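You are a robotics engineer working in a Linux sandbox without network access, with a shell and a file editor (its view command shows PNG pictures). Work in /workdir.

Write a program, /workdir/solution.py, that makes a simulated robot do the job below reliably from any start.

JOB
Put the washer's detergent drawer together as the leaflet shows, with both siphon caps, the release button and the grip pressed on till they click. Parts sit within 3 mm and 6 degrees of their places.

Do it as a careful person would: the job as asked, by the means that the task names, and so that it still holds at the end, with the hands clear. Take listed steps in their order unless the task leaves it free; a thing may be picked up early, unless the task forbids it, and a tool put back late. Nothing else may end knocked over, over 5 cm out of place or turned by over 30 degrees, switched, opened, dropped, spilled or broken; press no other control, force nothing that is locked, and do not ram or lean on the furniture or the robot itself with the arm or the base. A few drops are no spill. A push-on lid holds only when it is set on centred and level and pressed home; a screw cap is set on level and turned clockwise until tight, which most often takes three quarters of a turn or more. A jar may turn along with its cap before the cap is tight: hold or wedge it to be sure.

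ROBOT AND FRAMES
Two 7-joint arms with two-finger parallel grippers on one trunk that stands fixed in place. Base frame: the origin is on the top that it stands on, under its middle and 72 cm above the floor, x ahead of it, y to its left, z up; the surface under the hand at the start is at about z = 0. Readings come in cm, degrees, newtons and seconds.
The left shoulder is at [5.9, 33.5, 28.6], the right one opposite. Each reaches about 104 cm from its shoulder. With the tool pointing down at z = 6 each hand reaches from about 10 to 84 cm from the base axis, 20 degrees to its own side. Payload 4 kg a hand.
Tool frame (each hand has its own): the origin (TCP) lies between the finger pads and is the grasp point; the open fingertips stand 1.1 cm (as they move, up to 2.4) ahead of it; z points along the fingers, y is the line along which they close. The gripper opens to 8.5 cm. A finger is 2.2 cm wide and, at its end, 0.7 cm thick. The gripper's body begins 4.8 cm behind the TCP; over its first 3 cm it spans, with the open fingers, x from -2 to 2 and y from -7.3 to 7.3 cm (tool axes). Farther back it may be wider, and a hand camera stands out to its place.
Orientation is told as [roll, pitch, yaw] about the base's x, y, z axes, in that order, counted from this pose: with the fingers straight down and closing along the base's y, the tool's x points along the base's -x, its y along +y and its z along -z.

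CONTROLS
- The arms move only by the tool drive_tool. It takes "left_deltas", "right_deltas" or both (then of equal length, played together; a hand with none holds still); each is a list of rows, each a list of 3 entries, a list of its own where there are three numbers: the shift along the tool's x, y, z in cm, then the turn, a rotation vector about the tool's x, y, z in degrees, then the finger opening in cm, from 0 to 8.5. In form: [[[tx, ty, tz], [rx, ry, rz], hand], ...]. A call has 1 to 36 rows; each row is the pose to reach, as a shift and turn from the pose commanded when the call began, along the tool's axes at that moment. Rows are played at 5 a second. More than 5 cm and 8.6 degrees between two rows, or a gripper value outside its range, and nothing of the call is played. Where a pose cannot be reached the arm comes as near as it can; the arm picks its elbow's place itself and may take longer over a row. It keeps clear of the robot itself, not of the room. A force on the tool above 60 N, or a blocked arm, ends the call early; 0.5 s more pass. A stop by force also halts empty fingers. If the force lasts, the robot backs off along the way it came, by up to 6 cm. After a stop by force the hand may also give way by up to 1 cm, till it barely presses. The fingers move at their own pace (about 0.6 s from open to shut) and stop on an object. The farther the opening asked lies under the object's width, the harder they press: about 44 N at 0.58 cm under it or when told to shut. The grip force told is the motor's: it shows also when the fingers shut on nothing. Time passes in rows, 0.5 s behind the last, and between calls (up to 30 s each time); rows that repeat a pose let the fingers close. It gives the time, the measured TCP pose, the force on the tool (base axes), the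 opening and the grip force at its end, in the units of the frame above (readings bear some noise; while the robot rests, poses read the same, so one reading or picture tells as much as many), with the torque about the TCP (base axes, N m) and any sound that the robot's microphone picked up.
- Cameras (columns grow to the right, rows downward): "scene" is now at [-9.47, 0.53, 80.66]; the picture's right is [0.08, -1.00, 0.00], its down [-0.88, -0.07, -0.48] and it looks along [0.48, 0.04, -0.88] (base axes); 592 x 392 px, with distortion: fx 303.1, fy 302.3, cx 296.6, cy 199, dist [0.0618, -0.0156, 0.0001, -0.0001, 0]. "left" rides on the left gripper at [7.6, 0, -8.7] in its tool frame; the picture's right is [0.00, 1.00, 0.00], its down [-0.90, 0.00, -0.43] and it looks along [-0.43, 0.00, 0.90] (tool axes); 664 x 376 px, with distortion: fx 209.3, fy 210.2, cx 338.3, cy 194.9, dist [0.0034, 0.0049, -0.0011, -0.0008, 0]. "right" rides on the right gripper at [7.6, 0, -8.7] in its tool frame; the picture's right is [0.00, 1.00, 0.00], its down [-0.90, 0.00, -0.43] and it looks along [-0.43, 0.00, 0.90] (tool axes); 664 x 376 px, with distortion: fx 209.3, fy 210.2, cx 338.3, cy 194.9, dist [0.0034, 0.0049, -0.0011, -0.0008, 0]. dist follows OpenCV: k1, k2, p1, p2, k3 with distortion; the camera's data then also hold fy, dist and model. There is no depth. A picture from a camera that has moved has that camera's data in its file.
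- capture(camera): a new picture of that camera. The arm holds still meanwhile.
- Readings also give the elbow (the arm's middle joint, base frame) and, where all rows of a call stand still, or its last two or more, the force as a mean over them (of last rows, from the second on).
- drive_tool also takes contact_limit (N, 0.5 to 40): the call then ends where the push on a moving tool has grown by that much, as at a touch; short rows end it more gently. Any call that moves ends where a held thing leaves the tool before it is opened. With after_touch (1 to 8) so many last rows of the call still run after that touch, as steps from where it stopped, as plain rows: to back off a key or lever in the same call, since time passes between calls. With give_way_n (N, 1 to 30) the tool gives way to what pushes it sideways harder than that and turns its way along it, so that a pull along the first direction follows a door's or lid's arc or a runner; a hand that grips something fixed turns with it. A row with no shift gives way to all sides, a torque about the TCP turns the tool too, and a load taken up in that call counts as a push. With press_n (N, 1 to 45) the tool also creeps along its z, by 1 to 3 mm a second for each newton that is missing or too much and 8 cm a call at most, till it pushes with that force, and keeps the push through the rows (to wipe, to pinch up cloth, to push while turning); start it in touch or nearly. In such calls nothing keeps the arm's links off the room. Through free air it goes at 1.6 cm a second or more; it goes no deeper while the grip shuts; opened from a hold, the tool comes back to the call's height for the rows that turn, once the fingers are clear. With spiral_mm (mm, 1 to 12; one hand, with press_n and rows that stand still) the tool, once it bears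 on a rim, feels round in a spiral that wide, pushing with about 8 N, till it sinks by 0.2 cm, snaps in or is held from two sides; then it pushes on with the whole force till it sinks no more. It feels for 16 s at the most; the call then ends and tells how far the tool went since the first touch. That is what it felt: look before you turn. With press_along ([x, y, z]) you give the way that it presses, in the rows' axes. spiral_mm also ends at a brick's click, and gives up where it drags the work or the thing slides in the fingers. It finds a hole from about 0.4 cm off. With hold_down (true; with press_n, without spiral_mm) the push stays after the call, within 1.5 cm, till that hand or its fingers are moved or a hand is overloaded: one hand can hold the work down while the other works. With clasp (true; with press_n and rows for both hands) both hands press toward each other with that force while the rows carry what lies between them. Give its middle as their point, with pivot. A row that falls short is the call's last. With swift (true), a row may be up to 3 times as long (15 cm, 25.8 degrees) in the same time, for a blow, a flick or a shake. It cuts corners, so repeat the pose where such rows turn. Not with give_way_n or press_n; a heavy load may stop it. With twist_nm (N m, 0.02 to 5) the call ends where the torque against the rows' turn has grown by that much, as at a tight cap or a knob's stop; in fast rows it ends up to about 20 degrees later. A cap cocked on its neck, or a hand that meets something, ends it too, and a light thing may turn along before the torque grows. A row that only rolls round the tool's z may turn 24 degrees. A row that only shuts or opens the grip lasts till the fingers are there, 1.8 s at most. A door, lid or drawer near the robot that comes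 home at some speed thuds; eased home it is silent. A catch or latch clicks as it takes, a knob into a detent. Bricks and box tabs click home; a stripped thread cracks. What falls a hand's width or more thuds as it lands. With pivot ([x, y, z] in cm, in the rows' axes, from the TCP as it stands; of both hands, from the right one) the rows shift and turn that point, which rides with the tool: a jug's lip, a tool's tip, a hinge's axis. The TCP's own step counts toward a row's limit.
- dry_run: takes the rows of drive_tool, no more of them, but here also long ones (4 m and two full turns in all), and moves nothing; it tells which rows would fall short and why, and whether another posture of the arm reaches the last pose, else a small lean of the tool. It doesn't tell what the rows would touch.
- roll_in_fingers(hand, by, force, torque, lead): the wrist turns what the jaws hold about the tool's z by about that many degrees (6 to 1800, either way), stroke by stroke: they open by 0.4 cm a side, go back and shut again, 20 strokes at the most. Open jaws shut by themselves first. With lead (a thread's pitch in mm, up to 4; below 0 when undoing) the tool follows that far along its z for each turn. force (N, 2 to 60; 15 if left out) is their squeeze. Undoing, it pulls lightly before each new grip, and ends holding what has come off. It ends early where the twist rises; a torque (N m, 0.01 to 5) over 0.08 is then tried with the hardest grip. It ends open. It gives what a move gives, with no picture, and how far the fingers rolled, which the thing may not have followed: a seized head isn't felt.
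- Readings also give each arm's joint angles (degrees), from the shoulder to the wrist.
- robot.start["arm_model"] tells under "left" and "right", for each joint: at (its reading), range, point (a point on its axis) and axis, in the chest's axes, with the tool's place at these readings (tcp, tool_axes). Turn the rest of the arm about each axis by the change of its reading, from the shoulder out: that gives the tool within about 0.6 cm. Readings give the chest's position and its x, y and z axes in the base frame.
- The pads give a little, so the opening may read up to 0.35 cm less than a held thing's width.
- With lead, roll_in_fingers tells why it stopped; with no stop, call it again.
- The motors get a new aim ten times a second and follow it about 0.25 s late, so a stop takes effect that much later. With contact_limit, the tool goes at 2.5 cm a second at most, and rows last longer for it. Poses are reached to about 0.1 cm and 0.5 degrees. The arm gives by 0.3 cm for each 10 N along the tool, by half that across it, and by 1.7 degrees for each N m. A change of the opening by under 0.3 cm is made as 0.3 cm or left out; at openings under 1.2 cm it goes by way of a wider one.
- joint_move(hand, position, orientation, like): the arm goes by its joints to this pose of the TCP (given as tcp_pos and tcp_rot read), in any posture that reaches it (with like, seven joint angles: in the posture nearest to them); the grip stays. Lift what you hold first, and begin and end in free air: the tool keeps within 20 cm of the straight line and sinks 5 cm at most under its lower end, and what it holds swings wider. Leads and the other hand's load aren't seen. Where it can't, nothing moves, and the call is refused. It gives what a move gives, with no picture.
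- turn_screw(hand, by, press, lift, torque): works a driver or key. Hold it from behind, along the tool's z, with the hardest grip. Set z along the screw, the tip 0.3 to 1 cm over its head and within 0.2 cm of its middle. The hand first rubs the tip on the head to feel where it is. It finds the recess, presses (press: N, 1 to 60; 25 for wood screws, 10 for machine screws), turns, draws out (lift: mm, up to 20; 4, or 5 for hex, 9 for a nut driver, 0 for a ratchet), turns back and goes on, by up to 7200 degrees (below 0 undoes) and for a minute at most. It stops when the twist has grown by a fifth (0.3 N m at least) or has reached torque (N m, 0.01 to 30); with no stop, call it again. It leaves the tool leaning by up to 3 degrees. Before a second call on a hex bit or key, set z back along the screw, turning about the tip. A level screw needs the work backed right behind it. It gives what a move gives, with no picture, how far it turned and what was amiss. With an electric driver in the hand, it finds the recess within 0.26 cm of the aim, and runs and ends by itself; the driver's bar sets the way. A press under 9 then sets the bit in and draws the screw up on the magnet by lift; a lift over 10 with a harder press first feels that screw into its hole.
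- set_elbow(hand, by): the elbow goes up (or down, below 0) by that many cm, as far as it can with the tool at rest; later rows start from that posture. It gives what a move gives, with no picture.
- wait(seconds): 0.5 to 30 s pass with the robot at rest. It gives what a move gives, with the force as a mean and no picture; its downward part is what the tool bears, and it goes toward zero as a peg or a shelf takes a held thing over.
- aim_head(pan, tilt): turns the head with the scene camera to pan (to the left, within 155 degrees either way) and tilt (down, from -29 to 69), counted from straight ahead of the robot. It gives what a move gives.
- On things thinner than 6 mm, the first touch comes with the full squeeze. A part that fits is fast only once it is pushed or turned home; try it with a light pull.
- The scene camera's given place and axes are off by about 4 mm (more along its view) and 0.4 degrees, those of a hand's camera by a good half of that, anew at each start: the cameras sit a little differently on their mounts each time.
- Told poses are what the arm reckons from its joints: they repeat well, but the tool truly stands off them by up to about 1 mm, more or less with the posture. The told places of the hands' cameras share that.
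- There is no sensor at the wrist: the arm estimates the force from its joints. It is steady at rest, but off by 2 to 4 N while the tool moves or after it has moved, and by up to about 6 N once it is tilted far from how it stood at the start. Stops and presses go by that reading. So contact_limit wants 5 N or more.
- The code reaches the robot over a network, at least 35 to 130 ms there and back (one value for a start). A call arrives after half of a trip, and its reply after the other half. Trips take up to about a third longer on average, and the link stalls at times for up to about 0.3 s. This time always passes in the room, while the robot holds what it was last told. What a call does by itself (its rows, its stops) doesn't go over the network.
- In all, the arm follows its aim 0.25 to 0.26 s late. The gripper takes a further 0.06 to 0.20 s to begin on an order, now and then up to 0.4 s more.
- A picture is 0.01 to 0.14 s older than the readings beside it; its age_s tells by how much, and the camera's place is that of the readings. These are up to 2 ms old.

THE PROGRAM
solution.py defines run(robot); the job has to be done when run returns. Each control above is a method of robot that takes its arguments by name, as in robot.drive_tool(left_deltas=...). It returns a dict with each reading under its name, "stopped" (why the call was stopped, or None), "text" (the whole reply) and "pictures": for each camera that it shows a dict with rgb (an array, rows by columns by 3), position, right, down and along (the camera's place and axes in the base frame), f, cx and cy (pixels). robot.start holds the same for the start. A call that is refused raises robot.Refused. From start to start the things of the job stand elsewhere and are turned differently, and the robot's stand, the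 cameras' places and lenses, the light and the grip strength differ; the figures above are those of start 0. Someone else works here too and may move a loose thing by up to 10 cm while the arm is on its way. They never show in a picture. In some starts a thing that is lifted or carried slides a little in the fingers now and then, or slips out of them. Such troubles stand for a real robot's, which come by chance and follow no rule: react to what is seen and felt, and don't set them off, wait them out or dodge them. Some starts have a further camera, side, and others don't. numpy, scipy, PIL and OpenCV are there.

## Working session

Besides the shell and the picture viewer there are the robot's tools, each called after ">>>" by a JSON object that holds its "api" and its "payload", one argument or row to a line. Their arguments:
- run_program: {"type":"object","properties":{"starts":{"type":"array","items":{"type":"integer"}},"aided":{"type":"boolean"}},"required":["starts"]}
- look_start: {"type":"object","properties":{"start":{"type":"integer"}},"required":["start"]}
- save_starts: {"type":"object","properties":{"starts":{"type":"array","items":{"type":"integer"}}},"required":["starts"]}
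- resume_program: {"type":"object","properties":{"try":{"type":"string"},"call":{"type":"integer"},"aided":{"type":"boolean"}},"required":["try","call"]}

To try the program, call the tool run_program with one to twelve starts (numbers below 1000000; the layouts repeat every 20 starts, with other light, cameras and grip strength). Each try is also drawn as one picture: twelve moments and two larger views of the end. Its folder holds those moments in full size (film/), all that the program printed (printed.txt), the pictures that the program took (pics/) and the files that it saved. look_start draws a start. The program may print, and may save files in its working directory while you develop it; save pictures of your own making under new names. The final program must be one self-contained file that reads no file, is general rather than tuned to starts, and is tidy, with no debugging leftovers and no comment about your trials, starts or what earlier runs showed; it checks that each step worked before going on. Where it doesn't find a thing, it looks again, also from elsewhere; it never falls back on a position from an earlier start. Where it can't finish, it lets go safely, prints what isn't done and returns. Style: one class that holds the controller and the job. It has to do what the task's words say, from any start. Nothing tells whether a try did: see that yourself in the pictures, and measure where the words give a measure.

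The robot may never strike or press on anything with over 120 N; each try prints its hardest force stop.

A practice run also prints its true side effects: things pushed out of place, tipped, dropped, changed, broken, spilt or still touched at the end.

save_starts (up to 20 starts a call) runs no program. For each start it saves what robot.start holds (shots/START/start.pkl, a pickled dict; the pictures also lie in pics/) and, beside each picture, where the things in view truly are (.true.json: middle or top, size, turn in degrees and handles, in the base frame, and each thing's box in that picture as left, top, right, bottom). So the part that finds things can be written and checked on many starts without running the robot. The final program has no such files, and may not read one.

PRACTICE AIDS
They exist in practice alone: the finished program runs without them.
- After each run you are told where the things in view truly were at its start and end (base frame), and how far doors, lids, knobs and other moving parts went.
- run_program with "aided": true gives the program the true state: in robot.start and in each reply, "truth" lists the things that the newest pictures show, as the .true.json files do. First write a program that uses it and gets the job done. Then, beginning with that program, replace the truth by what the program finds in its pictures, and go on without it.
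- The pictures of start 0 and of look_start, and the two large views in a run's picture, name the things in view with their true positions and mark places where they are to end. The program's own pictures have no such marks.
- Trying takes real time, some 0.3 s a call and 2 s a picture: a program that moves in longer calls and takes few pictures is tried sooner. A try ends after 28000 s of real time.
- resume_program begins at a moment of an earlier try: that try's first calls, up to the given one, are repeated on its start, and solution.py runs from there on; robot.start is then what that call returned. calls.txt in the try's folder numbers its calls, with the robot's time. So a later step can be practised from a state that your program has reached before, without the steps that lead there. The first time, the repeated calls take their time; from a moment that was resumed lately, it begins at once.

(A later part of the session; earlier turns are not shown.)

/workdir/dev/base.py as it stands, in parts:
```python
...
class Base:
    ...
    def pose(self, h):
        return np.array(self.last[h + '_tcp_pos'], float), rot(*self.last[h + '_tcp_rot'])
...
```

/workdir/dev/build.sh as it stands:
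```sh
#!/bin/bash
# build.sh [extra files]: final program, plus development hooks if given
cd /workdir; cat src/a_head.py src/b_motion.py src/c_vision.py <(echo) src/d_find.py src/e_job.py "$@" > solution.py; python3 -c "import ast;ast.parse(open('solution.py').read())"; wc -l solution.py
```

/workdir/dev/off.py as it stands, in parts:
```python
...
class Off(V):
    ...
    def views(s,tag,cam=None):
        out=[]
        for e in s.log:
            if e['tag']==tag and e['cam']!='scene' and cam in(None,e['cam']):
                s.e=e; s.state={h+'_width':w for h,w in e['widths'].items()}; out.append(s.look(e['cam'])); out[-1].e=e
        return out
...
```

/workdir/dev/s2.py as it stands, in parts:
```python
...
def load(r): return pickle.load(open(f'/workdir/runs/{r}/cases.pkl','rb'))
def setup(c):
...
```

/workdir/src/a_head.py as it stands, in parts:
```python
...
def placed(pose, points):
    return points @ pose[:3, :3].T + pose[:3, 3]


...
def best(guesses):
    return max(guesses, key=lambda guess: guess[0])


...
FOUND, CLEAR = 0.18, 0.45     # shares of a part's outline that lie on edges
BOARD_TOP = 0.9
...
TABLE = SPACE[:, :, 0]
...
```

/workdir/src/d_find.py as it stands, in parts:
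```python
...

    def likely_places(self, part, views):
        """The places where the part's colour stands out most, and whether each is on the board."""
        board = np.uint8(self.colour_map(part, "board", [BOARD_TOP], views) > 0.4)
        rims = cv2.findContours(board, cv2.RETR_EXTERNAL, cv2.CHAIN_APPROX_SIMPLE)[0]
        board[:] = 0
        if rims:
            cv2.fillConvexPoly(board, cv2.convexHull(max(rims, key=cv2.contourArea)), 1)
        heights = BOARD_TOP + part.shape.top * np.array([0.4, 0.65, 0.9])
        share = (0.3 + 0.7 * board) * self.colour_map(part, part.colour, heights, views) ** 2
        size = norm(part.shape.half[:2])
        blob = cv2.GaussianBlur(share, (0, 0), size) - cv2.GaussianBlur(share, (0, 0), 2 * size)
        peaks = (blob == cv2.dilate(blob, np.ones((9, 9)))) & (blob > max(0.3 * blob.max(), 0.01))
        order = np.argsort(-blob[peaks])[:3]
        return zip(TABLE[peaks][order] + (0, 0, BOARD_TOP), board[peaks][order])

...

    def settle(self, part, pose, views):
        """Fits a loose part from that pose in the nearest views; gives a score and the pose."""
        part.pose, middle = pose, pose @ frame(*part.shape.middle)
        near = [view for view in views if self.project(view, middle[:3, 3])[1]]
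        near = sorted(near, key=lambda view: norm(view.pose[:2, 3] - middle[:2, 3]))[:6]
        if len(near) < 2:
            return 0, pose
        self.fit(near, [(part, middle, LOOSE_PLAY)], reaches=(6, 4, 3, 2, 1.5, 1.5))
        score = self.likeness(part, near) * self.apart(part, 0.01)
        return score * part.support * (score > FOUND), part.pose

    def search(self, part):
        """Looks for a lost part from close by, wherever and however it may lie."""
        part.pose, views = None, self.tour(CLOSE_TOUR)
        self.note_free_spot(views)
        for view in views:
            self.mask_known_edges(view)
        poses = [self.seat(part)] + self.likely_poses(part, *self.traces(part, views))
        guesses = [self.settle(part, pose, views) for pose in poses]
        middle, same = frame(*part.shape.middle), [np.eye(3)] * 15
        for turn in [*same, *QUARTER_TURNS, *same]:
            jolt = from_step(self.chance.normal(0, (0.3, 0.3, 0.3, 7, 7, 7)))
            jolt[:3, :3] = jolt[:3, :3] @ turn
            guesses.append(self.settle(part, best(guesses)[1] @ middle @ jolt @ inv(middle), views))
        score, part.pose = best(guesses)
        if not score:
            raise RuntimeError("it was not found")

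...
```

```bash
cd /workdir && python3 - <<'E'
def sub(f,a,b,n=1):
    s=open(f).read(); assert s.count(a)==n,(f,a,s.count(a)); open(f,'w').write(s.replace(a,b))
F='src/d_find.py'
sub(F,'''    def likely_places(self, part, views):
        """The places where the part's colour stands out most, and whether each is on the board."""
''','''    def board_map(self, part, views):
        """Over the table: 1 within the rim of the work board, else 0."""
''')
sub(F,'''        heights = BOARD_TOP + part.shape.top''','''        return board

    def likely_places(self, part, views):
        """The places where the part's colour stands out most, and whether each is on the board."""
        board = self.board_map(part, views)
        heights = BOARD_TOP + part.shape.top''')
sub(F,'''    def settle(self, part, pose, views):
        """Fits a loose part from that pose in the nearest views; gives a score and the pose."""
''','''    def settle(self, part, pose, views, board):
        """Fits a loose part from that pose in the nearest views.

        Gives a score, which is less away from the points of the board, and the pose.
        """
''')
sub(F,'''        return score * part.support * (score > FOUND), part.pose
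''','''        on_board = (norm(board[:, :2] - middle[:2, 3], axis=1) < 3).any()
        return score * part.support * (score > FOUND) * (1 if on_board else 0.2), part.pose
''')
sub(F,'''        guesses = [self.settle(part, pose, views) for pose in poses]
''','''        board = TABLE[self.board_map(part, views) > 0]
        guesses = [self.settle(part, pose, views, board) for pose in poses]
''')
sub(F,'''            guesses.append(self.settle(part, best(guesses)[1] @ middle @ jolt @ inv(middle), views))
''','''            pose = best(guesses)[1] @ middle @ jolt @ inv(middle)
            guesses.append(self.settle(part, pose, views, board))
''')
E
cat > tmp/s9.py <<'E'
exec(open('/workdir/dev/s2.py').read())
for r in sys.argv[1:]:
  for k,c in enumerate(load(r)):
    if c['name']!='grip' and k>0: continue
    s,p,v=setup(c)
    b=TABLE[s.board_map(p,v)>0]
    try: s.search(p); m=placed(p.pose,p.shape.middle)
    except RuntimeError: m=None
    print(r,k,c['name'],'board',b.min(0)[:2],b.max(0)[:2],len(b),'was',placed(c['found'],p.shape.middle),'now',m,flush=True)
E
ls runs/029_start107/ ; nproc; (python3 tmp/s9.py 034_start109 > tmp/o1 2>&1 & python3 tmp/s9.py 029_start107 > tmp/o2 2>&1; wait); cat tmp/o1 tmp/o2
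```

```text
calls.txt
cases.pkl
film.png
notes.txt
printed.txt
solution.py
2
034_start109 0 blue siphon cap board [ 18.5 -22. ] [45.  42.5] 6992 was [37.6  17.77  2.31] now [37.6  17.77  2.31]
034_start109 2 grip board [ 18.5 -22. ] [45.  42.5] 6995 was [50.89 -0.3   4.89] now [30.58 28.71  2.19]
034_start109 3 grip board [ 18.5 -22. ] [45.  42.5] 7017 was [30.58 28.73  2.21] now [30.58 28.73  2.21]
034_start109 4 grip board [ 18. -22.] [45.  42.5] 7082 was [31.33 -6.67  2.16] now [31.33 -6.67  2.16]
034_start109 5 grip board [ 18.5 -22. ] [45.  42.5] 7018 was [23.6  -3.57  2.15] now [23.6  -3.57  2.15]
029_start107 0 prewash insert board [ 18.5 -22. ] [45.  42.5] 7002 was [36.01 -5.49  4.02] now [36.01 -5.49  4.02]
029_start107 2 grip board [ 18.5 -22. ] [45.  42.5] 6992 was [52.84  2.54  5.25] now [29.04 28.74  1.56]
029_start107 3 grip board [ 18.5 -22. ] [45.  42.5] 6993 was [28.95 28.8   1.85] now [28.95 28.8   1.85]
029_start107 4 grip board [ 18.5 -22. ] [45.  42.5] 6993 was [28.93 28.43  2.03] now [28.9  28.44  2.12]
029_start107 5 grip board [ 18.5 -22. ] [45.  42.5] 6992 was [ 37.26 -31.71   4.27] now [28.93 28.4   2.04]
```

```bash
cd /workdir && dev/build.sh && awk 'length>100' solution.py; grep -n "^class \|^import\|^from" solution.py; tail -15 solution.py; rm -rf src_v2; cp -r src src_v2
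```

```text
1218 solution.py
7:from copy import copy
8:from itertools import product
9:from types import SimpleNamespace
11:import cv2
12:import numpy as np
13:from numpy.linalg import inv, norm
14:from scipy.ndimage import gaussian_filter
15:from scipy.spatial.transform import Rotation
287:class Assembler:
                    break
                part.pose = None
            else:
                raise RuntimeError(f"the {part.name} could not be put on")

    def run(self):
        if self.attempt("job", self.assemble):
            print("The drawer is put together.")
        else:
            self.attempt("hands", self.free_hands)
            print("Not put on:", ", ".join(part.name for part in self.parts if not part.seated))


def run(robot):
    Assembler(robot).run()
```

>>> {"api": "run_program", "payload": {
  "starts": [69]
}}

```text
start 69: the program ran to its end; ended at 455 s after 308 calls; force stops 0; side effects: none; picture: runs/035_start69/film.png
truly, at the start (base frame, cm): softener insert middle [40.7, 30.5, 3.7], turned -90.0 degrees; bleach insert middle [40.7, 13.0, 3.7], turned -90.0 degrees; prewash insert middle [40.7, -16.5, 4.0], turned -90.0 degrees; liquid gate middle [30.5, -14.0, 4.2], turned -90.0 degrees; outlet grid middle [30.5, -20.0, 4.2], turned -90.0 degrees; dispenser front middle [26.3, 33.0, 4.7], turned -90.0 degrees; blue siphon cap middle [41.0, 21.5, 3.3], turned -90.0 degrees; yellow siphon cap middle [41.0, 4.8, 3.3], turned -90.0 degrees; release button middle [21.5, -17.0, 2.5], turned -90.0 degrees; dispenser grip middle [36.5, 40.0, 1.8], turned -90.0 degrees; detergent drawer leaflet middle [56.8, 7.3, 13.3], turned -90.0 degrees; blue sun tee middle [52.7, -38.1, 3.5], its own corners (two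 of the hem, then the upper outer ends) [[43.5, -35.9, 0.5], [61.7, -34.0, 0.6], [57.6, -37.5, 0.5], [48.8, -39.3, 0.5]], the middle of its top edge [59.1, -41.1, 1.5], 19% lying open; laundry tray middle [52.5, -37.0, 2.5], turned -180.0 degrees; dispenser body middle [27.0, 14.0, 3.4], turned -90.0 degrees; blue work board middle [31.5, 10.0, 1.1], turned -90.0 degrees
truly, at the end (base frame, cm): softener insert middle [30.5, 19.9, 4.1], turned -90.0 degrees; bleach insert middle [30.5, 12.0, 4.1], turned -90.0 degrees; prewash insert middle [23.7, 21.6, 4.4], turned -90.0 degrees; liquid gate middle [23.6, 13.0, 4.6], turned -90.0 degrees; outlet grid middle [23.6, 6.0, 4.6], turned -90.0 degrees; dispenser front middle [27.1, 25.8, 4.9], turned -90.0 degrees; blue siphon cap middle [30.5, 19.9, 5.7], turned -91.0 degrees; yellow siphon cap middle [30.5, 12.0, 5.7], turned -90.0 degrees; release button middle [30.5, 5.5, 5.5], turned -91.0 degrees; dispenser grip middle [27.1, 26.3, 8.5], turned -89.0 degrees; dispenser body middle [27.1, 14.0, 3.4], turned -90.0 degrees; blue work board middle [31.5, 10.0, 1.1], turned -90.0 degrees; detergent drawer leaflet middle [56.8, 7.3, 13.3], turned -90.0 degrees; folded orange tee middle [53.5, 56.6, 4.0], turned -89.0 degrees; blue sun tee middle [52.7, -38.1, 3.5], its own corners (two of the hem, then the upper outer ends) [[43.5, -35.9, 0.5], [61.7, -34.0, 0.6], [57.6, -37.5, 0.5], [48.8, -39.3, 0.5]], the middle of its top edge [59.1, -41.1, 1.5], 19% lying open; folded yellow tee middle [54.5, 57.0, 1.9], turned -91.0 degrees
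The drawer is put together.
```

View /workdir/runs/035_start69/film.png

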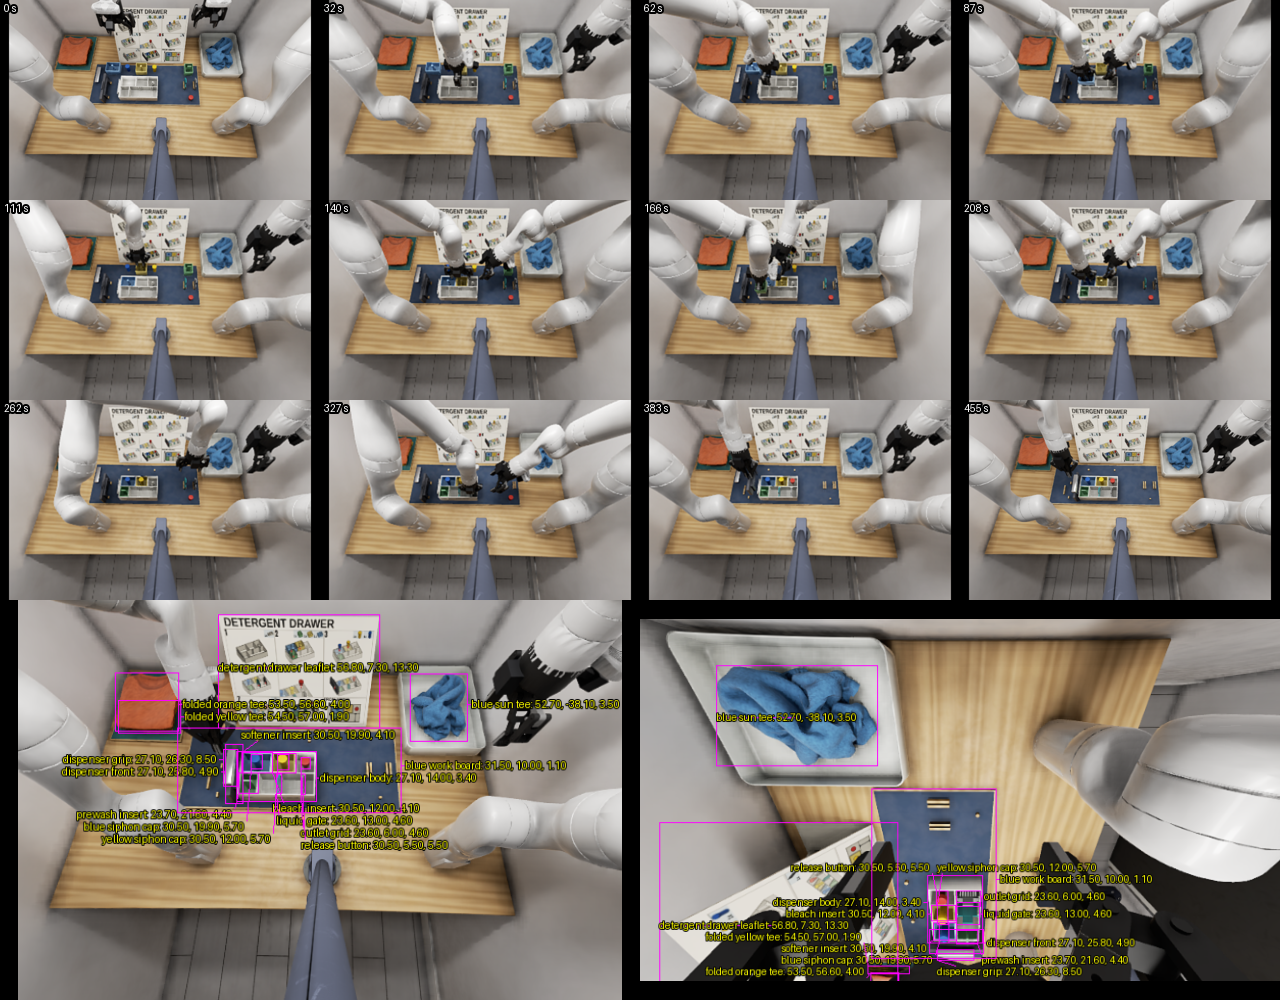

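>>> {"api": "run_program", "payload": {
  "starts": [70,71,72,73,74,75,76,77,78,79,81,82]
}}

```text
start 70: the program ran to its end; ended at 478 s after 357 calls; force stops 0; side effects: none; picture: runs/036_start70/film.png
truly, at the start (base frame, cm): softener insert middle [40.7, 30.5, 3.7], turned -90.0 degrees; bleach insert middle [40.7, 13.0, 3.7], turned -90.0 degrees; prewash insert middle [40.7, -16.5, 4.0], turned -90.0 degrees; liquid gate middle [30.5, -14.0, 4.2], turned -90.0 degrees; outlet grid middle [30.5, -20.0, 4.2], turned -90.0 degrees; dispenser front middle [26.3, 33.0, 4.7], turned -90.0 degrees; blue siphon cap middle [41.0, 21.5, 3.3], turned -90.0 degrees; yellow siphon cap middle [41.0, 4.8, 3.3], turned -90.0 degrees; release button middle [21.5, -17.0, 2.5], turned -90.0 degrees; dispenser grip middle [36.5, 40.0, 1.8], turned -90.0 degrees; detergent drawer leaflet middle [57.8, 9.0, 13.3], turned -90.0 degrees; dispenser body middle [27.0, 14.0, 3.4], turned -90.0 degrees; blue work board middle [31.5, 10.0, 1.1], turned -90.0 degrees; blue sun tee middle [52.7, -38.1, 3.5], its own corners (two of the hem, then the upper outer ends) [[43.5, -35.9, 0.5], [61.7, -34.0, 0.6], [57.6, -37.5, 0.5], [48.8, -39.3, 0.5]], the middle of its top edge [59.1, -41.1, 1.5], 19% lying open; laundry tray middle [52.5, -37.0, 2.5], turned -180.0 degrees
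truly, at the end (base frame, cm): softener insert middle [30.5, 19.9, 4.1], turned -90.0 degrees; bleach insert middle [30.5, 11.9, 4.1], turned -90.0 degrees; prewash insert middle [23.7, 21.5, 4.4], turned -90.0 degrees; liquid gate middle [23.6, 13.0, 4.6], turned -90.0 degrees; outlet grid middle [23.7, 6.0, 4.6], turned -90.0 degrees; dispenser front middle [27.0, 25.8, 4.9], turned -90.0 degrees; blue siphon cap middle [30.5, 19.9, 5.7], turned -89.0 degrees; yellow siphon cap middle [30.5, 11.9, 5.7], turned -90.0 degrees; release button middle [30.5, 5.5, 5.5], turned -92.0 degrees; dispenser grip middle [27.0, 26.4, 8.5], turned -89.0 degrees; dispenser body middle [27.1, 14.0, 3.4], turned -90.0 degrees; blue work board middle [31.5, 10.0, 1.1], turned -90.0 degrees; detergent drawer leaflet middle [57.8, 9.0, 13.3], turned -90.0 degrees; folded orange tee middle [53.5, 56.6, 4.0], turned -89.0 degrees; blue sun tee middle [52.7, -38.1, 3.5], its own corners (two of the hem, then the upper outer ends) [[43.5, -35.9, 0.5], [61.7, -34.0, 0.6], [57.6, -37.5, 0.5], [48.8, -39.3, 0.5]], the middle of its top edge [59.1, -41.1, 1.5], 19% lying open; folded yellow tee middle [54.5, 57.0, 1.9], turned -91.0 degrees
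The drawer is put together.

start 71: the program ran to its end; ended at 447 s after 322 calls; force stops 0; side effects: none; picture: runs/036_start71/film.png
truly, at the start (base frame, cm): softener insert middle [40.7, 30.5, 3.7], turned -90.0 degrees; bleach insert middle [40.7, 13.0, 3.7], turned -90.0 degrees; prewash insert middle [40.7, -16.5, 4.0], turned -90.0 degrees; liquid gate middle [30.5, -14.0, 4.2], turned -90.0 degrees; outlet grid middle [30.5, -20.0, 4.2], turned -90.0 degrees; dispenser front middle [26.3, 33.0, 4.7], turned -90.0 degrees; blue siphon cap middle [41.0, 21.5, 3.3], turned -90.0 degrees; yellow siphon cap middle [41.0, 4.8, 3.3], turned -90.0 degrees; release button middle [21.5, -17.0, 2.5], turned -90.0 degrees; dispenser grip middle [36.5, 40.0, 1.8], turned -90.0 degrees; detergent drawer leaflet middle [57.6, 7.9, 13.3], turned -92.0 degrees; blue sun tee middle [52.6, -38.2, 3.5], its own corners (two of the hem, then the upper outer ends) [[43.5, -35.9, 0.5], [61.7, -34.0, 0.6], [57.6, -37.5, 0.5], [48.8, -39.4, 0.5]], the middle of its top edge [59.1, -41.2, 1.5], 19% lying open; laundry tray middle [52.5, -37.0, 2.5], turned 180.0 degrees; dispenser body middle [27.0, 14.0, 3.4], turned -90.0 degrees; blue work board middle [31.5, 10.0, 1.1], turned -90.0 degrees; folded orange tee middle [53.5, 56.5, 4.0], turned -89.0 degrees
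truly, at the end (base frame, cm): softener insert middle [30.5, 19.9, 4.1], turned -90.0 degrees; bleach insert middle [30.5, 12.0, 4.1], turned -90.0 degrees; prewash insert middle [23.7, 21.5, 4.4], turned -90.0 degrees; liquid gate middle [23.6, 13.0, 4.6], turned -90.0 degrees; outlet grid middle [23.7, 6.0, 4.6], turned -90.0 degrees; dispenser front middle [27.0, 25.8, 4.9], turned -90.0 degrees; blue siphon cap middle [30.5, 19.9, 5.7], turned -90.0 degrees; yellow siphon cap middle [30.5, 12.0, 5.7], turned -89.0 degrees; release button middle [30.5, 5.5, 5.5], turned -90.0 degrees; dispenser grip middle [27.0, 26.4, 8.5], turned -89.0 degrees; dispenser body middle [27.1, 14.0, 3.4], turned -90.0 degrees; blue work board middle [31.5, 10.0, 1.1], turned -90.0 degrees; detergent drawer leaflet middle [57.6, 7.9, 13.3], turned -92.0 degrees; folded orange tee middle [53.5, 56.5, 4.0], turned -89.0 degrees; blue sun tee middle [52.6, -38.2, 3.5], its own corners (two of the hem, then the upper outer ends) [[43.5, -35.9, 0.5], [61.7, -34.0, 0.6], [57.6, -37.5, 0.5], [48.8, -39.4, 0.5]], the middle of its top edge [59.1, -41.2, 1.5], 19% lying open; folded yellow tee middle [54.5, 56.9, 1.9], turned -91.0 degrees
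The drawer is put together.

start 72: the program ran to its end; ended at 966 s after 542 calls; force stops 0; side effects: none; picture: runs/036_start72/film.png
truly, at the start (base frame, cm): softener insert middle [40.7, 30.5, 3.7], turned -90.0 degrees; bleach insert middle [40.7, 13.0, 3.7], turned -90.0 degrees; prewash insert middle [40.7, -16.5, 4.0], turned -90.0 degrees; liquid gate middle [30.5, -14.0, 4.2], turned -90.0 degrees; outlet grid middle [30.5, -20.0, 4.2], turned -90.0 degrees; dispenser front middle [26.3, 33.0, 4.7], turned -90.0 degrees; blue siphon cap middle [41.0, 21.5, 3.3], turned -90.0 degrees; yellow siphon cap middle [41.0, 4.8, 3.3], turned -90.0 degrees; release button middle [21.5, -17.0, 2.5], turned -90.0 degrees; dispenser grip middle [36.5, 40.0, 1.8], turned -90.0 degrees; dispenser body middle [27.0, 14.0, 3.4], turned -90.0 degrees; detergent drawer leaflet middle [58.0, 9.0, 13.3], turned -92.0 degrees; blue work board middle [31.5, 10.0, 1.1], turned -90.0 degrees; blue sun tee middle [52.6, -38.2, 3.5], its own corners (two of the hem, then the upper outer ends) [[43.5, -35.9, 0.5], [61.7, -34.0, 0.6], [57.6, -37.5, 0.5], [48.8, -39.4, 0.5]], the middle of its top edge [59.1, -41.2, 1.5], 19% lying open; laundry tray middle [52.5, -37.0, 2.5], turned 180.0 degrees; folded orange tee middle [53.5, 56.5, 4.0], turned -89.0 degrees
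truly, at the end (base frame, cm): softener insert middle [30.5, 19.6, 4.1], turned -90.0 degrees; bleach insert middle [30.5, 11.6, 4.1], turned -90.0 degrees; prewash insert middle [23.6, 21.2, 4.4], turned -90.0 degrees; liquid gate middle [23.6, 12.6, 4.6], turned -90.0 degrees; outlet grid middle [23.7, 5.6, 4.6], turned -90.0 degrees; dispenser front middle [26.9, 25.4, 4.9], turned -90.0 degrees; blue siphon cap middle [30.5, 19.6, 5.7], turned -90.0 degrees; yellow siphon cap middle [30.5, 11.6, 5.7], turned -89.0 degrees; release button middle [30.5, 5.2, 5.5], turned -100.0 degrees; dispenser grip middle [27.3, 29.1, 1.8], turned -90.0 degrees; folded orange tee middle [53.5, 56.5, 4.0], turned -89.0 degrees; blue sun tee middle [52.6, -38.2, 3.5], its own corners (two of the hem, then the upper outer ends) [[43.5, -35.9, 0.5], [61.7, -34.0, 0.6], [57.6, -37.5, 0.5], [48.8, -39.4, 0.5]], the middle of its top edge [59.1, -41.2, 1.5], 19% lying open; folded yellow tee middle [54.5, 56.9, 1.9], turned -91.0 degrees; teal work board middle [54.0, 57.0, 0.5], turned -90.0 degrees; laundry tray middle [52.5, -37.0, 2.5], turned 180.0 degrees
Trouble with the grip: it slipped out of the left hand.
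Trouble with the grip: the fingers met something on their way.
Trouble with the grip: the fingers met something on their way.
Trouble with the grip: the fingers met something on their way.
Trouble with the grip: the fingers met something on their way.
Trouble with the grip: the fingers met something on their way.
Trouble with the grip: the right hand does not get there.
Trouble with the grip: the fingers met something on their way.
Trouble with the job: the grip could not be put on.
Not put on: grip

start 73: the program ran to its end; ended at 449 s after 305 calls; force stops 0; side effects: none; picture: runs/036_start73/film.png
truly, at the start (base frame, cm): softener insert middle [40.7, 30.5, 3.7], turned -90.0 degrees; bleach insert middle [40.7, 13.0, 3.7], turned -90.0 degrees; prewash insert middle [40.7, -16.5, 4.0], turned -90.0 degrees; liquid gate middle [30.5, -14.0, 4.2], turned -90.0 degrees; outlet grid middle [30.5, -20.0, 4.2], turned -90.0 degrees; dispenser front middle [26.3, 33.0, 4.7], turned -90.0 degrees; blue siphon cap middle [41.0, 21.5, 3.3], turned -90.0 degrees; yellow siphon cap middle [41.0, 4.8, 3.3], turned -90.0 degrees; release button middle [21.5, -17.0, 2.5], turned -90.0 degrees; dispenser grip middle [36.5, 40.0, 1.8], turned -90.0 degrees; detergent drawer leaflet middle [57.6, 10.4, 13.3], turned -89.0 degrees; dispenser body middle [27.0, 14.0, 3.4], turned -90.0 degrees; blue work board middle [31.5, 10.0, 1.1], turned -90.0 degrees; blue sun tee middle [52.7, -38.1, 3.5], its own corners (two of the hem, then the upper outer ends) [[43.5, -35.9, 0.5], [61.7, -34.0, 0.6], [57.6, -37.5, 0.5], [48.8, -39.3, 0.5]], the middle of its top edge [59.1, -41.1, 1.5], 19% lying open; laundry tray middle [52.5, -37.0, 2.5],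 turned -180.0 degrees
truly, at the end (base frame, cm): softener insert middle [30.5, 19.8, 4.1], turned -90.0 degrees; bleach insert middle [30.6, 11.9, 4.1], turned -90.0 degrees; prewash insert middle [23.7, 21.4, 4.4], turned -90.0 degrees; liquid gate middle [23.6, 12.8, 4.6], turned -90.0 degrees; outlet grid middle [23.7, 5.8, 4.6], turned -89.0 degrees; dispenser front middle [27.1, 25.7, 4.9], turned -90.0 degrees; blue siphon cap middle [30.5, 19.8, 5.7], turned -91.0 degrees; yellow siphon cap middle [30.6, 11.9, 5.7], turned -89.0 degrees; release button middle [30.5, 5.4, 5.5], turned -91.0 degrees; dispenser grip middle [27.1, 26.2, 8.5], turned -89.0 degrees; dispenser body middle [27.1, 13.9, 3.4], turned -90.0 degrees; blue work board middle [31.5, 10.0, 1.1], turned -90.0 degrees; detergent drawer leaflet middle [57.6, 10.4, 13.3], turned -89.0 degrees; folded orange tee middle [53.5, 56.6, 4.0], turned -89.0 degrees; blue sun tee middle [52.7, -38.1, 3.5], its own corners (two of the hem, then the upper outer ends) [[43.5, -35.9, 0.5], [61.7, -34.0, 0.6], [57.6, -37.5, 0.5], [48.8, -39.3, 0.5]], the middle of its top edge [59.1, -41.1, 1.5], 19% lying open; folded yellow tee middle [54.5, 57.0, 1.9], turned -91.0 degrees
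The drawer is put together.

start 74: the program ran to its end; ended at 561 s after 358 calls; force stops 0; side effects: none; picture: runs/036_start74/film.png
truly, at the start (base frame, cm): softener insert middle [40.7, 30.5, 3.7], turned -90.0 degrees; bleach insert middle [40.7, 13.0, 3.7], turned -90.0 degrees; prewash insert middle [40.7, -16.5, 4.0], turned -90.0 degrees; liquid gate middle [30.5, -14.0, 4.2], turned -90.0 degrees; outlet grid middle [30.5, -20.0, 4.2], turned -90.0 degrees; dispenser front middle [26.3, 33.0, 4.7], turned -90.0 degrees; blue siphon cap middle [41.0, 21.5, 3.3], turned -90.0 degrees; yellow siphon cap middle [41.0, 4.8, 3.3], turned -90.0 degrees; release button middle [21.5, -17.0, 2.5], turned -90.0 degrees; dispenser grip middle [36.5, 40.0, 1.8], turned -90.0 degrees; detergent drawer leaflet middle [57.5, 10.2, 13.3], turned -89.0 degrees; dispenser body middle [27.0, 14.0, 3.4], turned -90.0 degrees; blue work board middle [31.5, 10.0, 1.1], turned -90.0 degrees; folded orange tee middle [53.5, 56.5, 4.0], turned -89.0 degrees; folded yellow tee middle [54.5, 56.9, 1.9], turned -91.0 degrees; teal work board middle [54.0, 57.0, 0.5], turned -90.0 degrees
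truly, at the end (base frame, cm): softener insert middle [30.6, 19.8, 4.1], turned -90.0 degrees; bleach insert middle [30.6, 11.8, 4.1], turned -90.0 degrees; prewash insert middle [23.7, 21.4, 4.4], turned -90.0 degrees; liquid gate middle [23.7, 12.8, 4.6], turned -90.0 degrees; outlet grid middle [23.7, 5.8, 4.6], turned -90.0 degrees; dispenser front middle [27.2, 25.7, 4.9], turned -90.0 degrees; blue siphon cap middle [30.6, 19.8, 5.7], turned -91.0 degrees; yellow siphon cap middle [30.6, 11.8, 5.7], turned -89.0 degrees; release button middle [30.6, 5.4, 5.5], turned -99.0 degrees; dispenser grip middle [27.2, 26.3, 8.5], turned -89.0 degrees; dispenser body middle [27.1, 13.9, 3.4], turned -90.0 degrees; blue work board middle [31.5, 10.0, 1.1], turned -90.0 degrees; detergent drawer leaflet middle [57.5, 10.2, 13.3], turned -89.0 degrees; folded orange tee middle [53.5, 56.5, 4.0], turned -89.0 degrees; blue sun tee middle [52.6, -38.2, 3.5], its own corners (two of the hem, then the upper outer ends) [[43.5, -35.9, 0.5], [61.7, -34.0, 0.6], [57.6, -37.5, 0.5], [48.8, -39.4, 0.5]], the middle of its top edge [59.1, -41.2, 1.5], 19% lying open; folded yellow tee middle [54.5, 56.9, 1.9], turned -91.0 degrees
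Trouble with the liquid gate: it slipped out of the left hand.
The drawer is put together.

start 75: the program ran to its end; ended at 512 s after 339 calls; force stops 0; side effects: none; picture: runs/036_start75/film.png
truly, at the start (base frame, cm): softener insert middle [40.7, 30.5, 3.7], turned -90.0 degrees; bleach insert middle [40.7, 13.0, 3.7], turned -90.0 degrees; prewash insert middle [40.7, -16.5, 4.0], turned -90.0 degrees; liquid gate middle [30.5, -14.0, 4.2], turned -90.0 degrees; outlet grid middle [30.5, -20.0, 4.2], turned -90.0 degrees; dispenser front middle [26.3, 33.0, 4.7], turned -90.0 degrees; blue siphon cap middle [41.0, 21.5, 3.3], turned -90.0 degrees; yellow siphon cap middle [41.0, 4.8, 3.3], turned -90.0 degrees; release button middle [21.5, -17.0, 2.5], turned -90.0 degrees; dispenser grip middle [36.5, 40.0, 1.8], turned -90.0 degrees; detergent drawer leaflet middle [57.5, 8.6, 13.3], turned -89.0 degrees; dispenser body middle [27.0, 14.0, 3.4], turned -90.0 degrees; blue work board middle [31.5, 10.0, 1.1], turned -90.0 degrees; blue sun tee middle [52.7, -38.1, 3.5], its own corners (two of the hem, then the upper outer ends) [[43.5, -35.9, 0.5], [61.7, -34.0, 0.6], [57.6, -37.5, 0.5], [48.8, -39.3, 0.5]], the middle of its top edge [59.1, -41.1, 1.5], 19% lying open; laundry tray middle [52.5, -37.0, 2.5], turned -180.0 degrees
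truly, at the end (base frame, cm): softener insert middle [30.6, 19.9, 4.1], turned -90.0 degrees; bleach insert middle [30.6, 12.0, 4.1], turned -90.0 degrees; prewash insert middle [23.7, 21.5, 4.4], turned -90.0 degrees; liquid gate middle [23.8, 13.0, 4.6], turned -90.0 degrees; outlet grid middle [23.7, 6.0, 4.6], turned -90.0 degrees; dispenser front middle [27.1, 25.8, 4.9], turned -90.0 degrees; blue siphon cap middle [30.6, 19.9, 5.7], turned -89.0 degrees; yellow siphon cap middle [30.6, 12.0, 5.7], turned -89.0 degrees; release button middle [30.5, 5.5, 5.5], turned -91.0 degrees; dispenser grip middle [27.1, 26.3, 8.5], turned -90.0 degrees; dispenser body middle [27.1, 14.0, 3.4], turned -90.0 degrees; blue work board middle [31.5, 10.0, 1.1], turned -90.0 degrees; detergent drawer leaflet middle [57.5, 8.6, 13.3], turned -89.0 degrees; folded orange tee middle [53.5, 56.6, 4.0], turned -89.0 degrees; blue sun tee middle [52.7, -38.1, 3.5], its own corners (two of the hem, then the upper outer ends) [[43.5, -35.9, 0.5], [61.7, -34.0, 0.6], [57.6, -37.5, 0.5], [48.8, -39.3, 0.5]], the middle of its top edge [59.1, -41.1, 1.5], 19% lying open; folded yellow tee middle [54.5, 57.0, 1.9], turned -91.0 degrees
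Trouble with the front: it slipped out of the left hand.
The drawer is put together.

start 76: the program ran to its end; ended at 465 s after 336 calls; force stops 0; side effects: none; picture: runs/036_start76/film.png
truly, at the start (base frame, cm): softener insert middle [40.7, 30.5, 3.7], turned -90.0 degrees; bleach insert middle [40.7, 13.0, 3.7], turned -90.0 degrees; prewash insert middle [40.7, -16.5, 4.0], turned -90.0 degrees; liquid gate middle [30.5, -14.0, 4.2], turned -90.0 degrees; outlet grid middle [30.5, -20.0, 4.2], turned -90.0 degrees; dispenser front middle [26.3, 33.0, 4.7], turned -90.0 degrees; blue siphon cap middle [41.0, 21.5, 3.3], turned -90.0 degrees; yellow siphon cap middle [41.0, 4.8, 3.3], turned -90.0 degrees; release button middle [21.5, -17.0, 2.5], turned -90.0 degrees; dispenser grip middle [36.5, 40.0, 1.8], turned -90.0 degrees; detergent drawer leaflet middle [57.5, 10.0, 13.3], turned -90.0 degrees; blue sun tee middle [52.6, -38.2, 3.5], its own corners (two of the hem, then the upper outer ends) [[43.5, -35.9, 0.5], [61.7, -34.0, 0.6], [57.6, -37.5, 0.5], [48.8, -39.4, 0.5]], the middle of its top edge [59.1, -41.2, 1.5], 19% lying open; laundry tray middle [52.5, -37.0, 2.5], turned 180.0 degrees; dispenser body middle [27.0, 14.0, 3.4], turned -90.0 degrees; blue work board middle [31.5, 10.0, 1.1], turned -90.0 degrees; folded orange tee middle [53.5, 56.5, 4.0], turned -89.0 degrees
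truly, at the end (base frame, cm): softener insert middle [30.3, 20.0, 4.1], turned -90.0 degrees; bleach insert middle [30.5, 12.0, 4.1], turned -90.0 degrees; prewash insert middle [23.6, 21.5, 4.4], turned -90.0 degrees; liquid gate middle [23.6, 13.0, 4.6], turned -90.0 degrees; outlet grid middle [23.6, 6.0, 4.6], turned -90.0 degrees; dispenser front middle [27.0, 25.8, 4.9], turned -90.0 degrees; blue siphon cap middle [30.3, 20.0, 5.7], turned -90.0 degrees; yellow siphon cap middle [30.5, 12.0, 5.7], turned -88.0 degrees; release button middle [30.5, 5.5, 5.5], turned -90.0 degrees; dispenser grip middle [27.0, 26.4, 8.5], turned -89.0 degrees; dispenser body middle [27.0, 14.0, 3.4], turned -90.0 degrees; blue work board middle [31.5, 10.0, 1.1], turned -90.0 degrees; detergent drawer leaflet middle [57.5, 10.0, 13.3], turned -90.0 degrees; folded orange tee middle [53.5, 56.5, 4.0], turned -89.0 degrees; blue sun tee middle [52.6, -38.2, 3.5], its own corners (two of the hem, then the upper outer ends) [[43.5, -35.9, 0.5], [61.7, -34.0, 0.6], [57.6, -37.5, 0.5], [48.8, -39.4, 0.5]], the middle of its top edge [59.1, -41.2, 1.5], 19% lying open; folded yellow tee middle [54.5, 56.9, 1.9], turned -91.0 degrees
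The drawer is put together.

start 77: the program ran to its end; ended at 448 s after 304 calls; force stops 0; side effects: none; picture: runs/036_start77/film.png
truly, at the start (base frame, cm): softener insert middle [40.7, 30.5, 3.7], turned -90.0 degrees; bleach insert middle [40.7, 13.0, 3.7], turned -90.0 degrees; prewash insert middle [40.7, -16.5, 4.0], turned -90.0 degrees; liquid gate middle [30.5, -14.0, 4.2], turned -90.0 degrees; outlet grid middle [30.5, -20.0, 4.2], turned -90.0 degrees; dispenser front middle [26.3, 33.0, 4.7], turned -90.0 degrees; blue siphon cap middle [41.0, 21.5, 3.3], turned -90.0 degrees; yellow siphon cap middle [41.0, 4.8, 3.3], turned -90.0 degrees; release button middle [21.5, -17.0, 2.5], turned -90.0 degrees; dispenser grip middle [36.5, 40.0, 1.8], turned -90.0 degrees; detergent drawer leaflet middle [57.5, 10.0, 13.3], turned -90.0 degrees; dispenser body middle [27.0, 14.0, 3.4], turned -90.0 degrees; blue work board middle [31.5, 10.0, 1.1], turned -90.0 degrees; blue sun tee middle [52.6, -38.2, 3.5], its own corners (two of the hem, then the upper outer ends) [[43.5, -35.9, 0.5], [61.7, -34.0, 0.6], [57.6, -37.5, 0.5], [48.8, -39.4, 0.5]], the middle of its top edge [59.1, -41.2, 1.5], 19% lying open; laundry tray middle [52.5, -37.0, 2.5], turned 180.0 degrees
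truly, at the end (base frame, cm): softener insert middle [30.5, 19.9, 4.1], turned -90.0 degrees; bleach insert middle [30.5, 11.9, 4.1], turned -90.0 degrees; prewash insert middle [23.7, 21.5, 4.4], turned -90.0 degrees; liquid gate middle [23.7, 13.0, 4.6], turned -90.0 degrees; outlet grid middle [23.6, 6.0, 4.6], turned -90.0 degrees; dispenser front middle [27.1, 25.7, 4.9], turned -90.0 degrees; blue siphon cap middle [30.5, 19.9, 5.7], turned -89.0 degrees; yellow siphon cap middle [30.5, 11.9, 5.7], turned -89.0 degrees; release button middle [30.5, 5.5, 5.5], turned -90.0 degrees; dispenser grip middle [27.1, 26.2, 8.6], turned -90.0 degrees; dispenser body middle [27.1, 14.0, 3.4], turned -90.0 degrees; blue work board middle [31.5, 10.0, 1.1], turned -90.0 degrees; detergent drawer leaflet middle [57.5, 10.0, 13.3], turned -90.0 degrees; folded orange tee middle [53.5, 56.5, 4.0], turned -89.0 degrees; blue sun tee middle [52.6, -38.2, 3.5], its own corners (two of the hem, then the upper outer ends) [[43.5, -35.9, 0.5], [61.7, -34.0, 0.6], [57.6, -37.5, 0.5], [48.8, -39.4, 0.5]], the middle of its top edge [59.1, -41.2, 1.5], 19% lying open; folded yellow tee middle [54.5, 56.9, 1.9], turned -91.0 degrees
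The drawer is put together.

start 78: the program ran to its end; ended at 427 s after 305 calls; force stops 0; side effects: none; picture: runs/036_start78/film.png
truly, at the start (base frame, cm): softener insert middle [40.7, 30.5, 3.7], turned -90.0 degrees; bleach insert middle [40.7, 13.0, 3.7], turned -90.0 degrees; prewash insert middle [40.7, -16.5, 4.0], turned -90.0 degrees; liquid gate middle [30.5, -14.0, 4.2], turned -90.0 degrees; outlet grid middle [30.5, -20.0, 4.2], turned -90.0 degrees; dispenser front middle [26.3, 33.0, 4.7], turned -90.0 degrees; blue siphon cap middle [41.0, 21.5, 3.3], turned -90.0 degrees; yellow siphon cap middle [41.0, 4.8, 3.3], turned -90.0 degrees; release button middle [21.5, -17.0, 2.5], turned -90.0 degrees; dispenser grip middle [36.5, 40.0, 1.8], turned -90.0 degrees; detergent drawer leaflet middle [57.5, 10.0, 13.3], turned -90.0 degrees; blue sun tee middle [52.7, -38.1, 3.5], its own corners (two of the hem, then the upper outer ends) [[43.5, -35.9, 0.5], [61.7, -34.0, 0.6], [57.6, -37.5, 0.5], [48.8, -39.3, 0.5]], the middle of its top edge [59.1, -41.1, 1.5], 19% lying open; dispenser body middle [27.0, 14.0, 3.4], turned -90.0 degrees; laundry tray middle [52.5, -37.0, 2.5], turned -180.0 degrees; blue work board middle [31.5, 10.0, 1.1], turned -90.0 degrees
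truly, at the end (base frame, cm): softener insert middle [30.5, 19.9, 4.1], turned -90.0 degrees; bleach insert middle [30.4, 12.0, 4.1], turned -90.0 degrees; prewash insert middle [23.7, 21.5, 4.4], turned -90.0 degrees; liquid gate middle [23.7, 13.0, 4.6], turned -90.0 degrees; outlet grid middle [23.6, 6.0, 4.6], turned -90.0 degrees; dispenser front middle [27.1, 25.8, 4.9], turned -90.0 degrees; blue siphon cap middle [30.5, 19.9, 5.7], turned -90.0 degrees; yellow siphon cap middle [30.4, 12.0, 5.7], turned -89.0 degrees; release button middle [30.5, 5.5, 5.5], turned -91.0 degrees; dispenser grip middle [27.1, 26.3, 8.5], turned -89.0 degrees; dispenser body middle [27.0, 14.0, 3.4], turned -90.0 degrees; blue work board middle [31.5, 10.0, 1.1], turned -90.0 degrees; detergent drawer leaflet middle [57.5, 10.0, 13.3], turned -90.0 degrees; folded orange tee middle [53.5, 56.6, 4.0], turned -89.0 degrees; blue sun tee middle [52.7, -38.1, 3.5], its own corners (two of the hem, then the upper outer ends) [[43.5, -35.9, 0.5], [61.7, -34.0, 0.6], [57.6, -37.5, 0.5], [48.8, -39.3, 0.5]], the middle of its top edge [59.1, -41.1, 1.5], 19% lying open; folded yellow tee middle [54.5, 57.0, 1.9], turned -91.0 degrees
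The drawer is put together.

start 79: the program ran to its end; ended at 414 s after 291 calls; force stops 0; side effects: none; picture: runs/036_start79/film.png
truly, at the start (base frame, cm): softener insert middle [40.7, 30.5, 3.7], turned -90.0 degrees; bleach insert middle [40.7, 13.0, 3.7], turned -90.0 degrees; prewash insert middle [40.7, -16.5, 4.0], turned -90.0 degrees; liquid gate middle [30.5, -14.0, 4.2], turned -90.0 degrees; outlet grid middle [30.5, -20.0, 4.2], turned -90.0 degrees; dispenser front middle [26.3, 33.0, 4.7], turned -90.0 degrees; blue siphon cap middle [41.0, 21.5, 3.3], turned -90.0 degrees; yellow siphon cap middle [41.0, 4.8, 3.3], turned -90.0 degrees; release button middle [21.5, -17.0, 2.5], turned -90.0 degrees; dispenser grip middle [36.5, 40.0, 1.8], turned -90.0 degrees; detergent drawer leaflet middle [57.5, 10.0, 13.3], turned -90.0 degrees; dispenser body middle [27.0, 14.0, 3.4], turned -90.0 degrees; blue work board middle [31.5, 10.0, 1.1], turned -90.0 degrees; blue sun tee middle [52.6, -38.2, 3.5], its own corners (two of the hem, then the upper outer ends) [[43.5, -35.9, 0.5], [61.7, -34.0, 0.6], [57.6, -37.5, 0.5], [48.8, -39.4, 0.5]], the middle of its top edge [59.1, -41.2, 1.5], 19% lying open; laundry tray middle [52.5, -37.0, 2.5], turned 180.0 degrees
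truly, at the end (base frame, cm): softener insert middle [30.5, 19.8, 4.1], turned -90.0 degrees; bleach insert middle [30.5, 11.8, 4.1], turned -90.0 degrees; prewash insert middle [23.7, 21.6, 4.4], turned -90.0 degrees; liquid gate middle [23.6, 12.9, 4.6], turned -90.0 degrees; outlet grid middle [23.6, 5.9, 4.6], turned -90.0 degrees; dispenser front middle [27.1, 25.7, 4.9], turned -90.0 degrees; blue siphon cap middle [30.5, 19.8, 5.7], turned -90.0 degrees; yellow siphon cap middle [30.5, 11.8, 5.7], turned -90.0 degrees; release button middle [30.5, 5.4, 5.5], turned -89.0 degrees; dispenser grip middle [27.1, 26.3, 8.5], turned -89.0 degrees; dispenser body middle [27.1, 14.0, 3.4], turned -90.0 degrees; blue work board middle [31.5, 10.0, 1.1], turned -90.0 degrees; detergent drawer leaflet middle [57.5, 10.0, 13.3], turned -90.0 degrees; folded orange tee middle [53.5, 56.5, 4.0], turned -89.0 degrees; blue sun tee middle [52.6, -38.2, 3.5], its own corners (two of the hem, then the upper outer ends) [[43.5, -35.9, 0.5], [61.7, -34.0, 0.6], [57.6, -37.5, 0.5], [48.8, -39.4, 0.5]], the middle of its top edge [59.1, -41.2, 1.5], 19% lying open; folded yellow tee middle [54.5, 56.9, 1.9], turned -91.0 degrees
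The drawer is put together.

start 81: the program ran to its end; ended at 429 s after 291 calls; force stops 0; side effects: none; picture: runs/036_start81/film.png
truly, at the start (base frame, cm): softener insert middle [40.7, 30.5, 3.7], turned -90.0 degrees; bleach insert middle [40.7, 13.0, 3.7], turned -90.0 degrees; prewash insert middle [40.7, -16.5, 4.0], turned -90.0 degrees; liquid gate middle [30.5, -14.0, 4.2], turned -90.0 degrees; outlet grid middle [30.5, -20.0, 4.2], turned -90.0 degrees; dispenser front middle [26.3, 33.0, 4.7], turned -90.0 degrees; blue siphon cap middle [41.0, 21.5, 3.3], turned -90.0 degrees; yellow siphon cap middle [41.0, 4.8, 3.3], turned -90.0 degrees; release button middle [21.5, -17.0, 2.5], turned -90.0 degrees; dispenser grip middle [36.5, 40.0, 1.8], turned -90.0 degrees; detergent drawer leaflet middle [57.4, 13.8, 13.3], turned -90.0 degrees; dispenser body middle [27.0, 14.0, 3.4], turned -90.0 degrees; blue work board middle [31.5, 10.0, 1.1], turned -90.0 degrees; blue sun tee middle [52.6, -38.2, 3.5], its own corners (two of the hem, then the upper outer ends) [[43.5, -35.9, 0.5], [61.7, -34.0, 0.6], [57.6, -37.5, 0.5], [48.8, -39.4, 0.5]], the middle of its top edge [59.1, -41.2, 1.5], 19% lying open; laundry tray middle [52.5, -37.0, 2.5], turned 180.0 degrees; folded orange tee middle [53.5, 56.5, 4.0], turned -89.0 degrees
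truly, at the end (base frame, cm): softener insert middle [30.5, 19.8, 4.1], turned -90.0 degrees; bleach insert middle [30.5, 11.8, 4.1], turned -90.0 degrees; prewash insert middle [23.7, 21.5, 4.4], turned -90.0 degrees; liquid gate middle [23.6, 13.0, 4.6], turned -90.0 degrees; outlet grid middle [23.6, 6.0, 4.6], turned -90.0 degrees; dispenser front middle [27.1, 25.8, 4.9], turned -90.0 degrees; blue siphon cap middle [30.5, 19.8, 5.7], turned -101.0 degrees; yellow siphon cap middle [30.5, 11.8, 5.7], turned -90.0 degrees; release button middle [30.5, 5.5, 5.5], turned -91.0 degrees; dispenser grip middle [27.1, 26.3, 8.5], turned -89.0 degrees; dispenser body middle [27.1, 14.0, 3.4], turned -90.0 degrees; blue work board middle [31.5, 10.0, 1.1], turned -90.0 degrees; detergent drawer leaflet middle [57.4, 13.8, 13.3], turned -90.0 degrees; folded orange tee middle [53.5, 56.5, 4.0], turned -89.0 degrees; blue sun tee middle [52.6, -38.2, 3.5], its own corners (two of the hem, then the upper outer ends) [[43.5, -35.9, 0.5], [61.7, -34.0, 0.6], [57.6, -37.5, 0.5], [48.8, -39.4, 0.5]], the middle of its top edge [59.1, -41.2, 1.5], 19% lying open; folded yellow tee middle [54.5, 56.9, 1.9], turned -91.0 degrees
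The drawer is put together.

start 82: the program ran to its end; ended at 419 s after 294 calls; force stops 0; side effects: none; picture: runs/036_start82/film.png
truly, at the start (base frame, cm): softener insert middle [40.7, 30.5, 3.7], turned -90.0 degrees; bleach insert middle [40.7, 13.0, 3.7], turned -90.0 degrees; prewash insert middle [40.7, -16.5, 4.0], turned -90.0 degrees; liquid gate middle [30.5, -14.0, 4.2], turned -90.0 degrees; outlet grid middle [30.5, -20.0, 4.2], turned -90.0 degrees; dispenser front middle [26.3, 33.0, 4.7], turned -90.0 degrees; blue siphon cap middle [41.0, 21.5, 3.3], turned -90.0 degrees; yellow siphon cap middle [41.0, 4.8, 3.3], turned -90.0 degrees; release button middle [21.5, -17.0, 2.5], turned -90.0 degrees; dispenser grip middle [36.5, 40.0, 1.8], turned -90.0 degrees; detergent drawer leaflet middle [57.8, 6.8, 13.3], turned -90.0 degrees; dispenser body middle [27.0, 14.0, 3.4], turned -90.0 degrees; blue work board middle [31.5, 10.0, 1.1], turned -90.0 degrees; blue sun tee middle [52.6, -38.2, 3.5], its own corners (two of the hem, then the upper outer ends) [[43.5, -35.9, 0.5], [61.7, -34.0, 0.6], [57.6, -37.5, 0.5], [48.8, -39.4, 0.5]], the middle of its top edge [59.1, -41.2, 1.5], 19% lying open; laundry tray middle [52.5, -37.0, 2.5], turned 180.0 degrees
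truly, at the end (base frame, cm): softener insert middle [30.5, 19.9, 4.1], turned -90.0 degrees; bleach insert middle [30.5, 11.9, 4.1], turned -90.0 degrees; prewash insert middle [23.7, 21.6, 4.4], turned -90.0 degrees; liquid gate middle [23.7, 13.0, 4.6], turned -90.0 degrees; outlet grid middle [23.6, 6.0, 4.6], turned -90.0 degrees; dispenser front middle [27.2, 25.7, 4.9], turned -90.0 degrees; blue siphon cap middle [30.5, 19.9, 5.7], turned -91.0 degrees; yellow siphon cap middle [30.5, 11.9, 5.7], turned -90.0 degrees; release button middle [30.5, 5.5, 5.5], turned -91.0 degrees; dispenser grip middle [27.2, 26.3, 8.5], turned -89.0 degrees; dispenser body middle [27.1, 14.0, 3.4], turned -90.0 degrees; blue work board middle [31.5, 10.0, 1.1], turned -90.0 degrees; detergent drawer leaflet middle [57.8, 6.8, 13.3], turned -90.0 degrees; folded orange tee middle [53.5, 56.5, 4.0], turned -89.0 degrees; blue sun tee middle [52.6, -38.2, 3.5], its own corners (two of the hem, then the upper outer ends) [[43.5, -35.9, 0.5], [61.7, -34.0, 0.6], [57.6, -37.5, 0.5], [48.8, -39.4, 0.5]], the middle of its top edge [59.1, -41.2, 1.5], 19% lying open; folded yellow tee middle [54.5, 56.9, 1.9], turned -91.0 degrees
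The drawer is put together.
```

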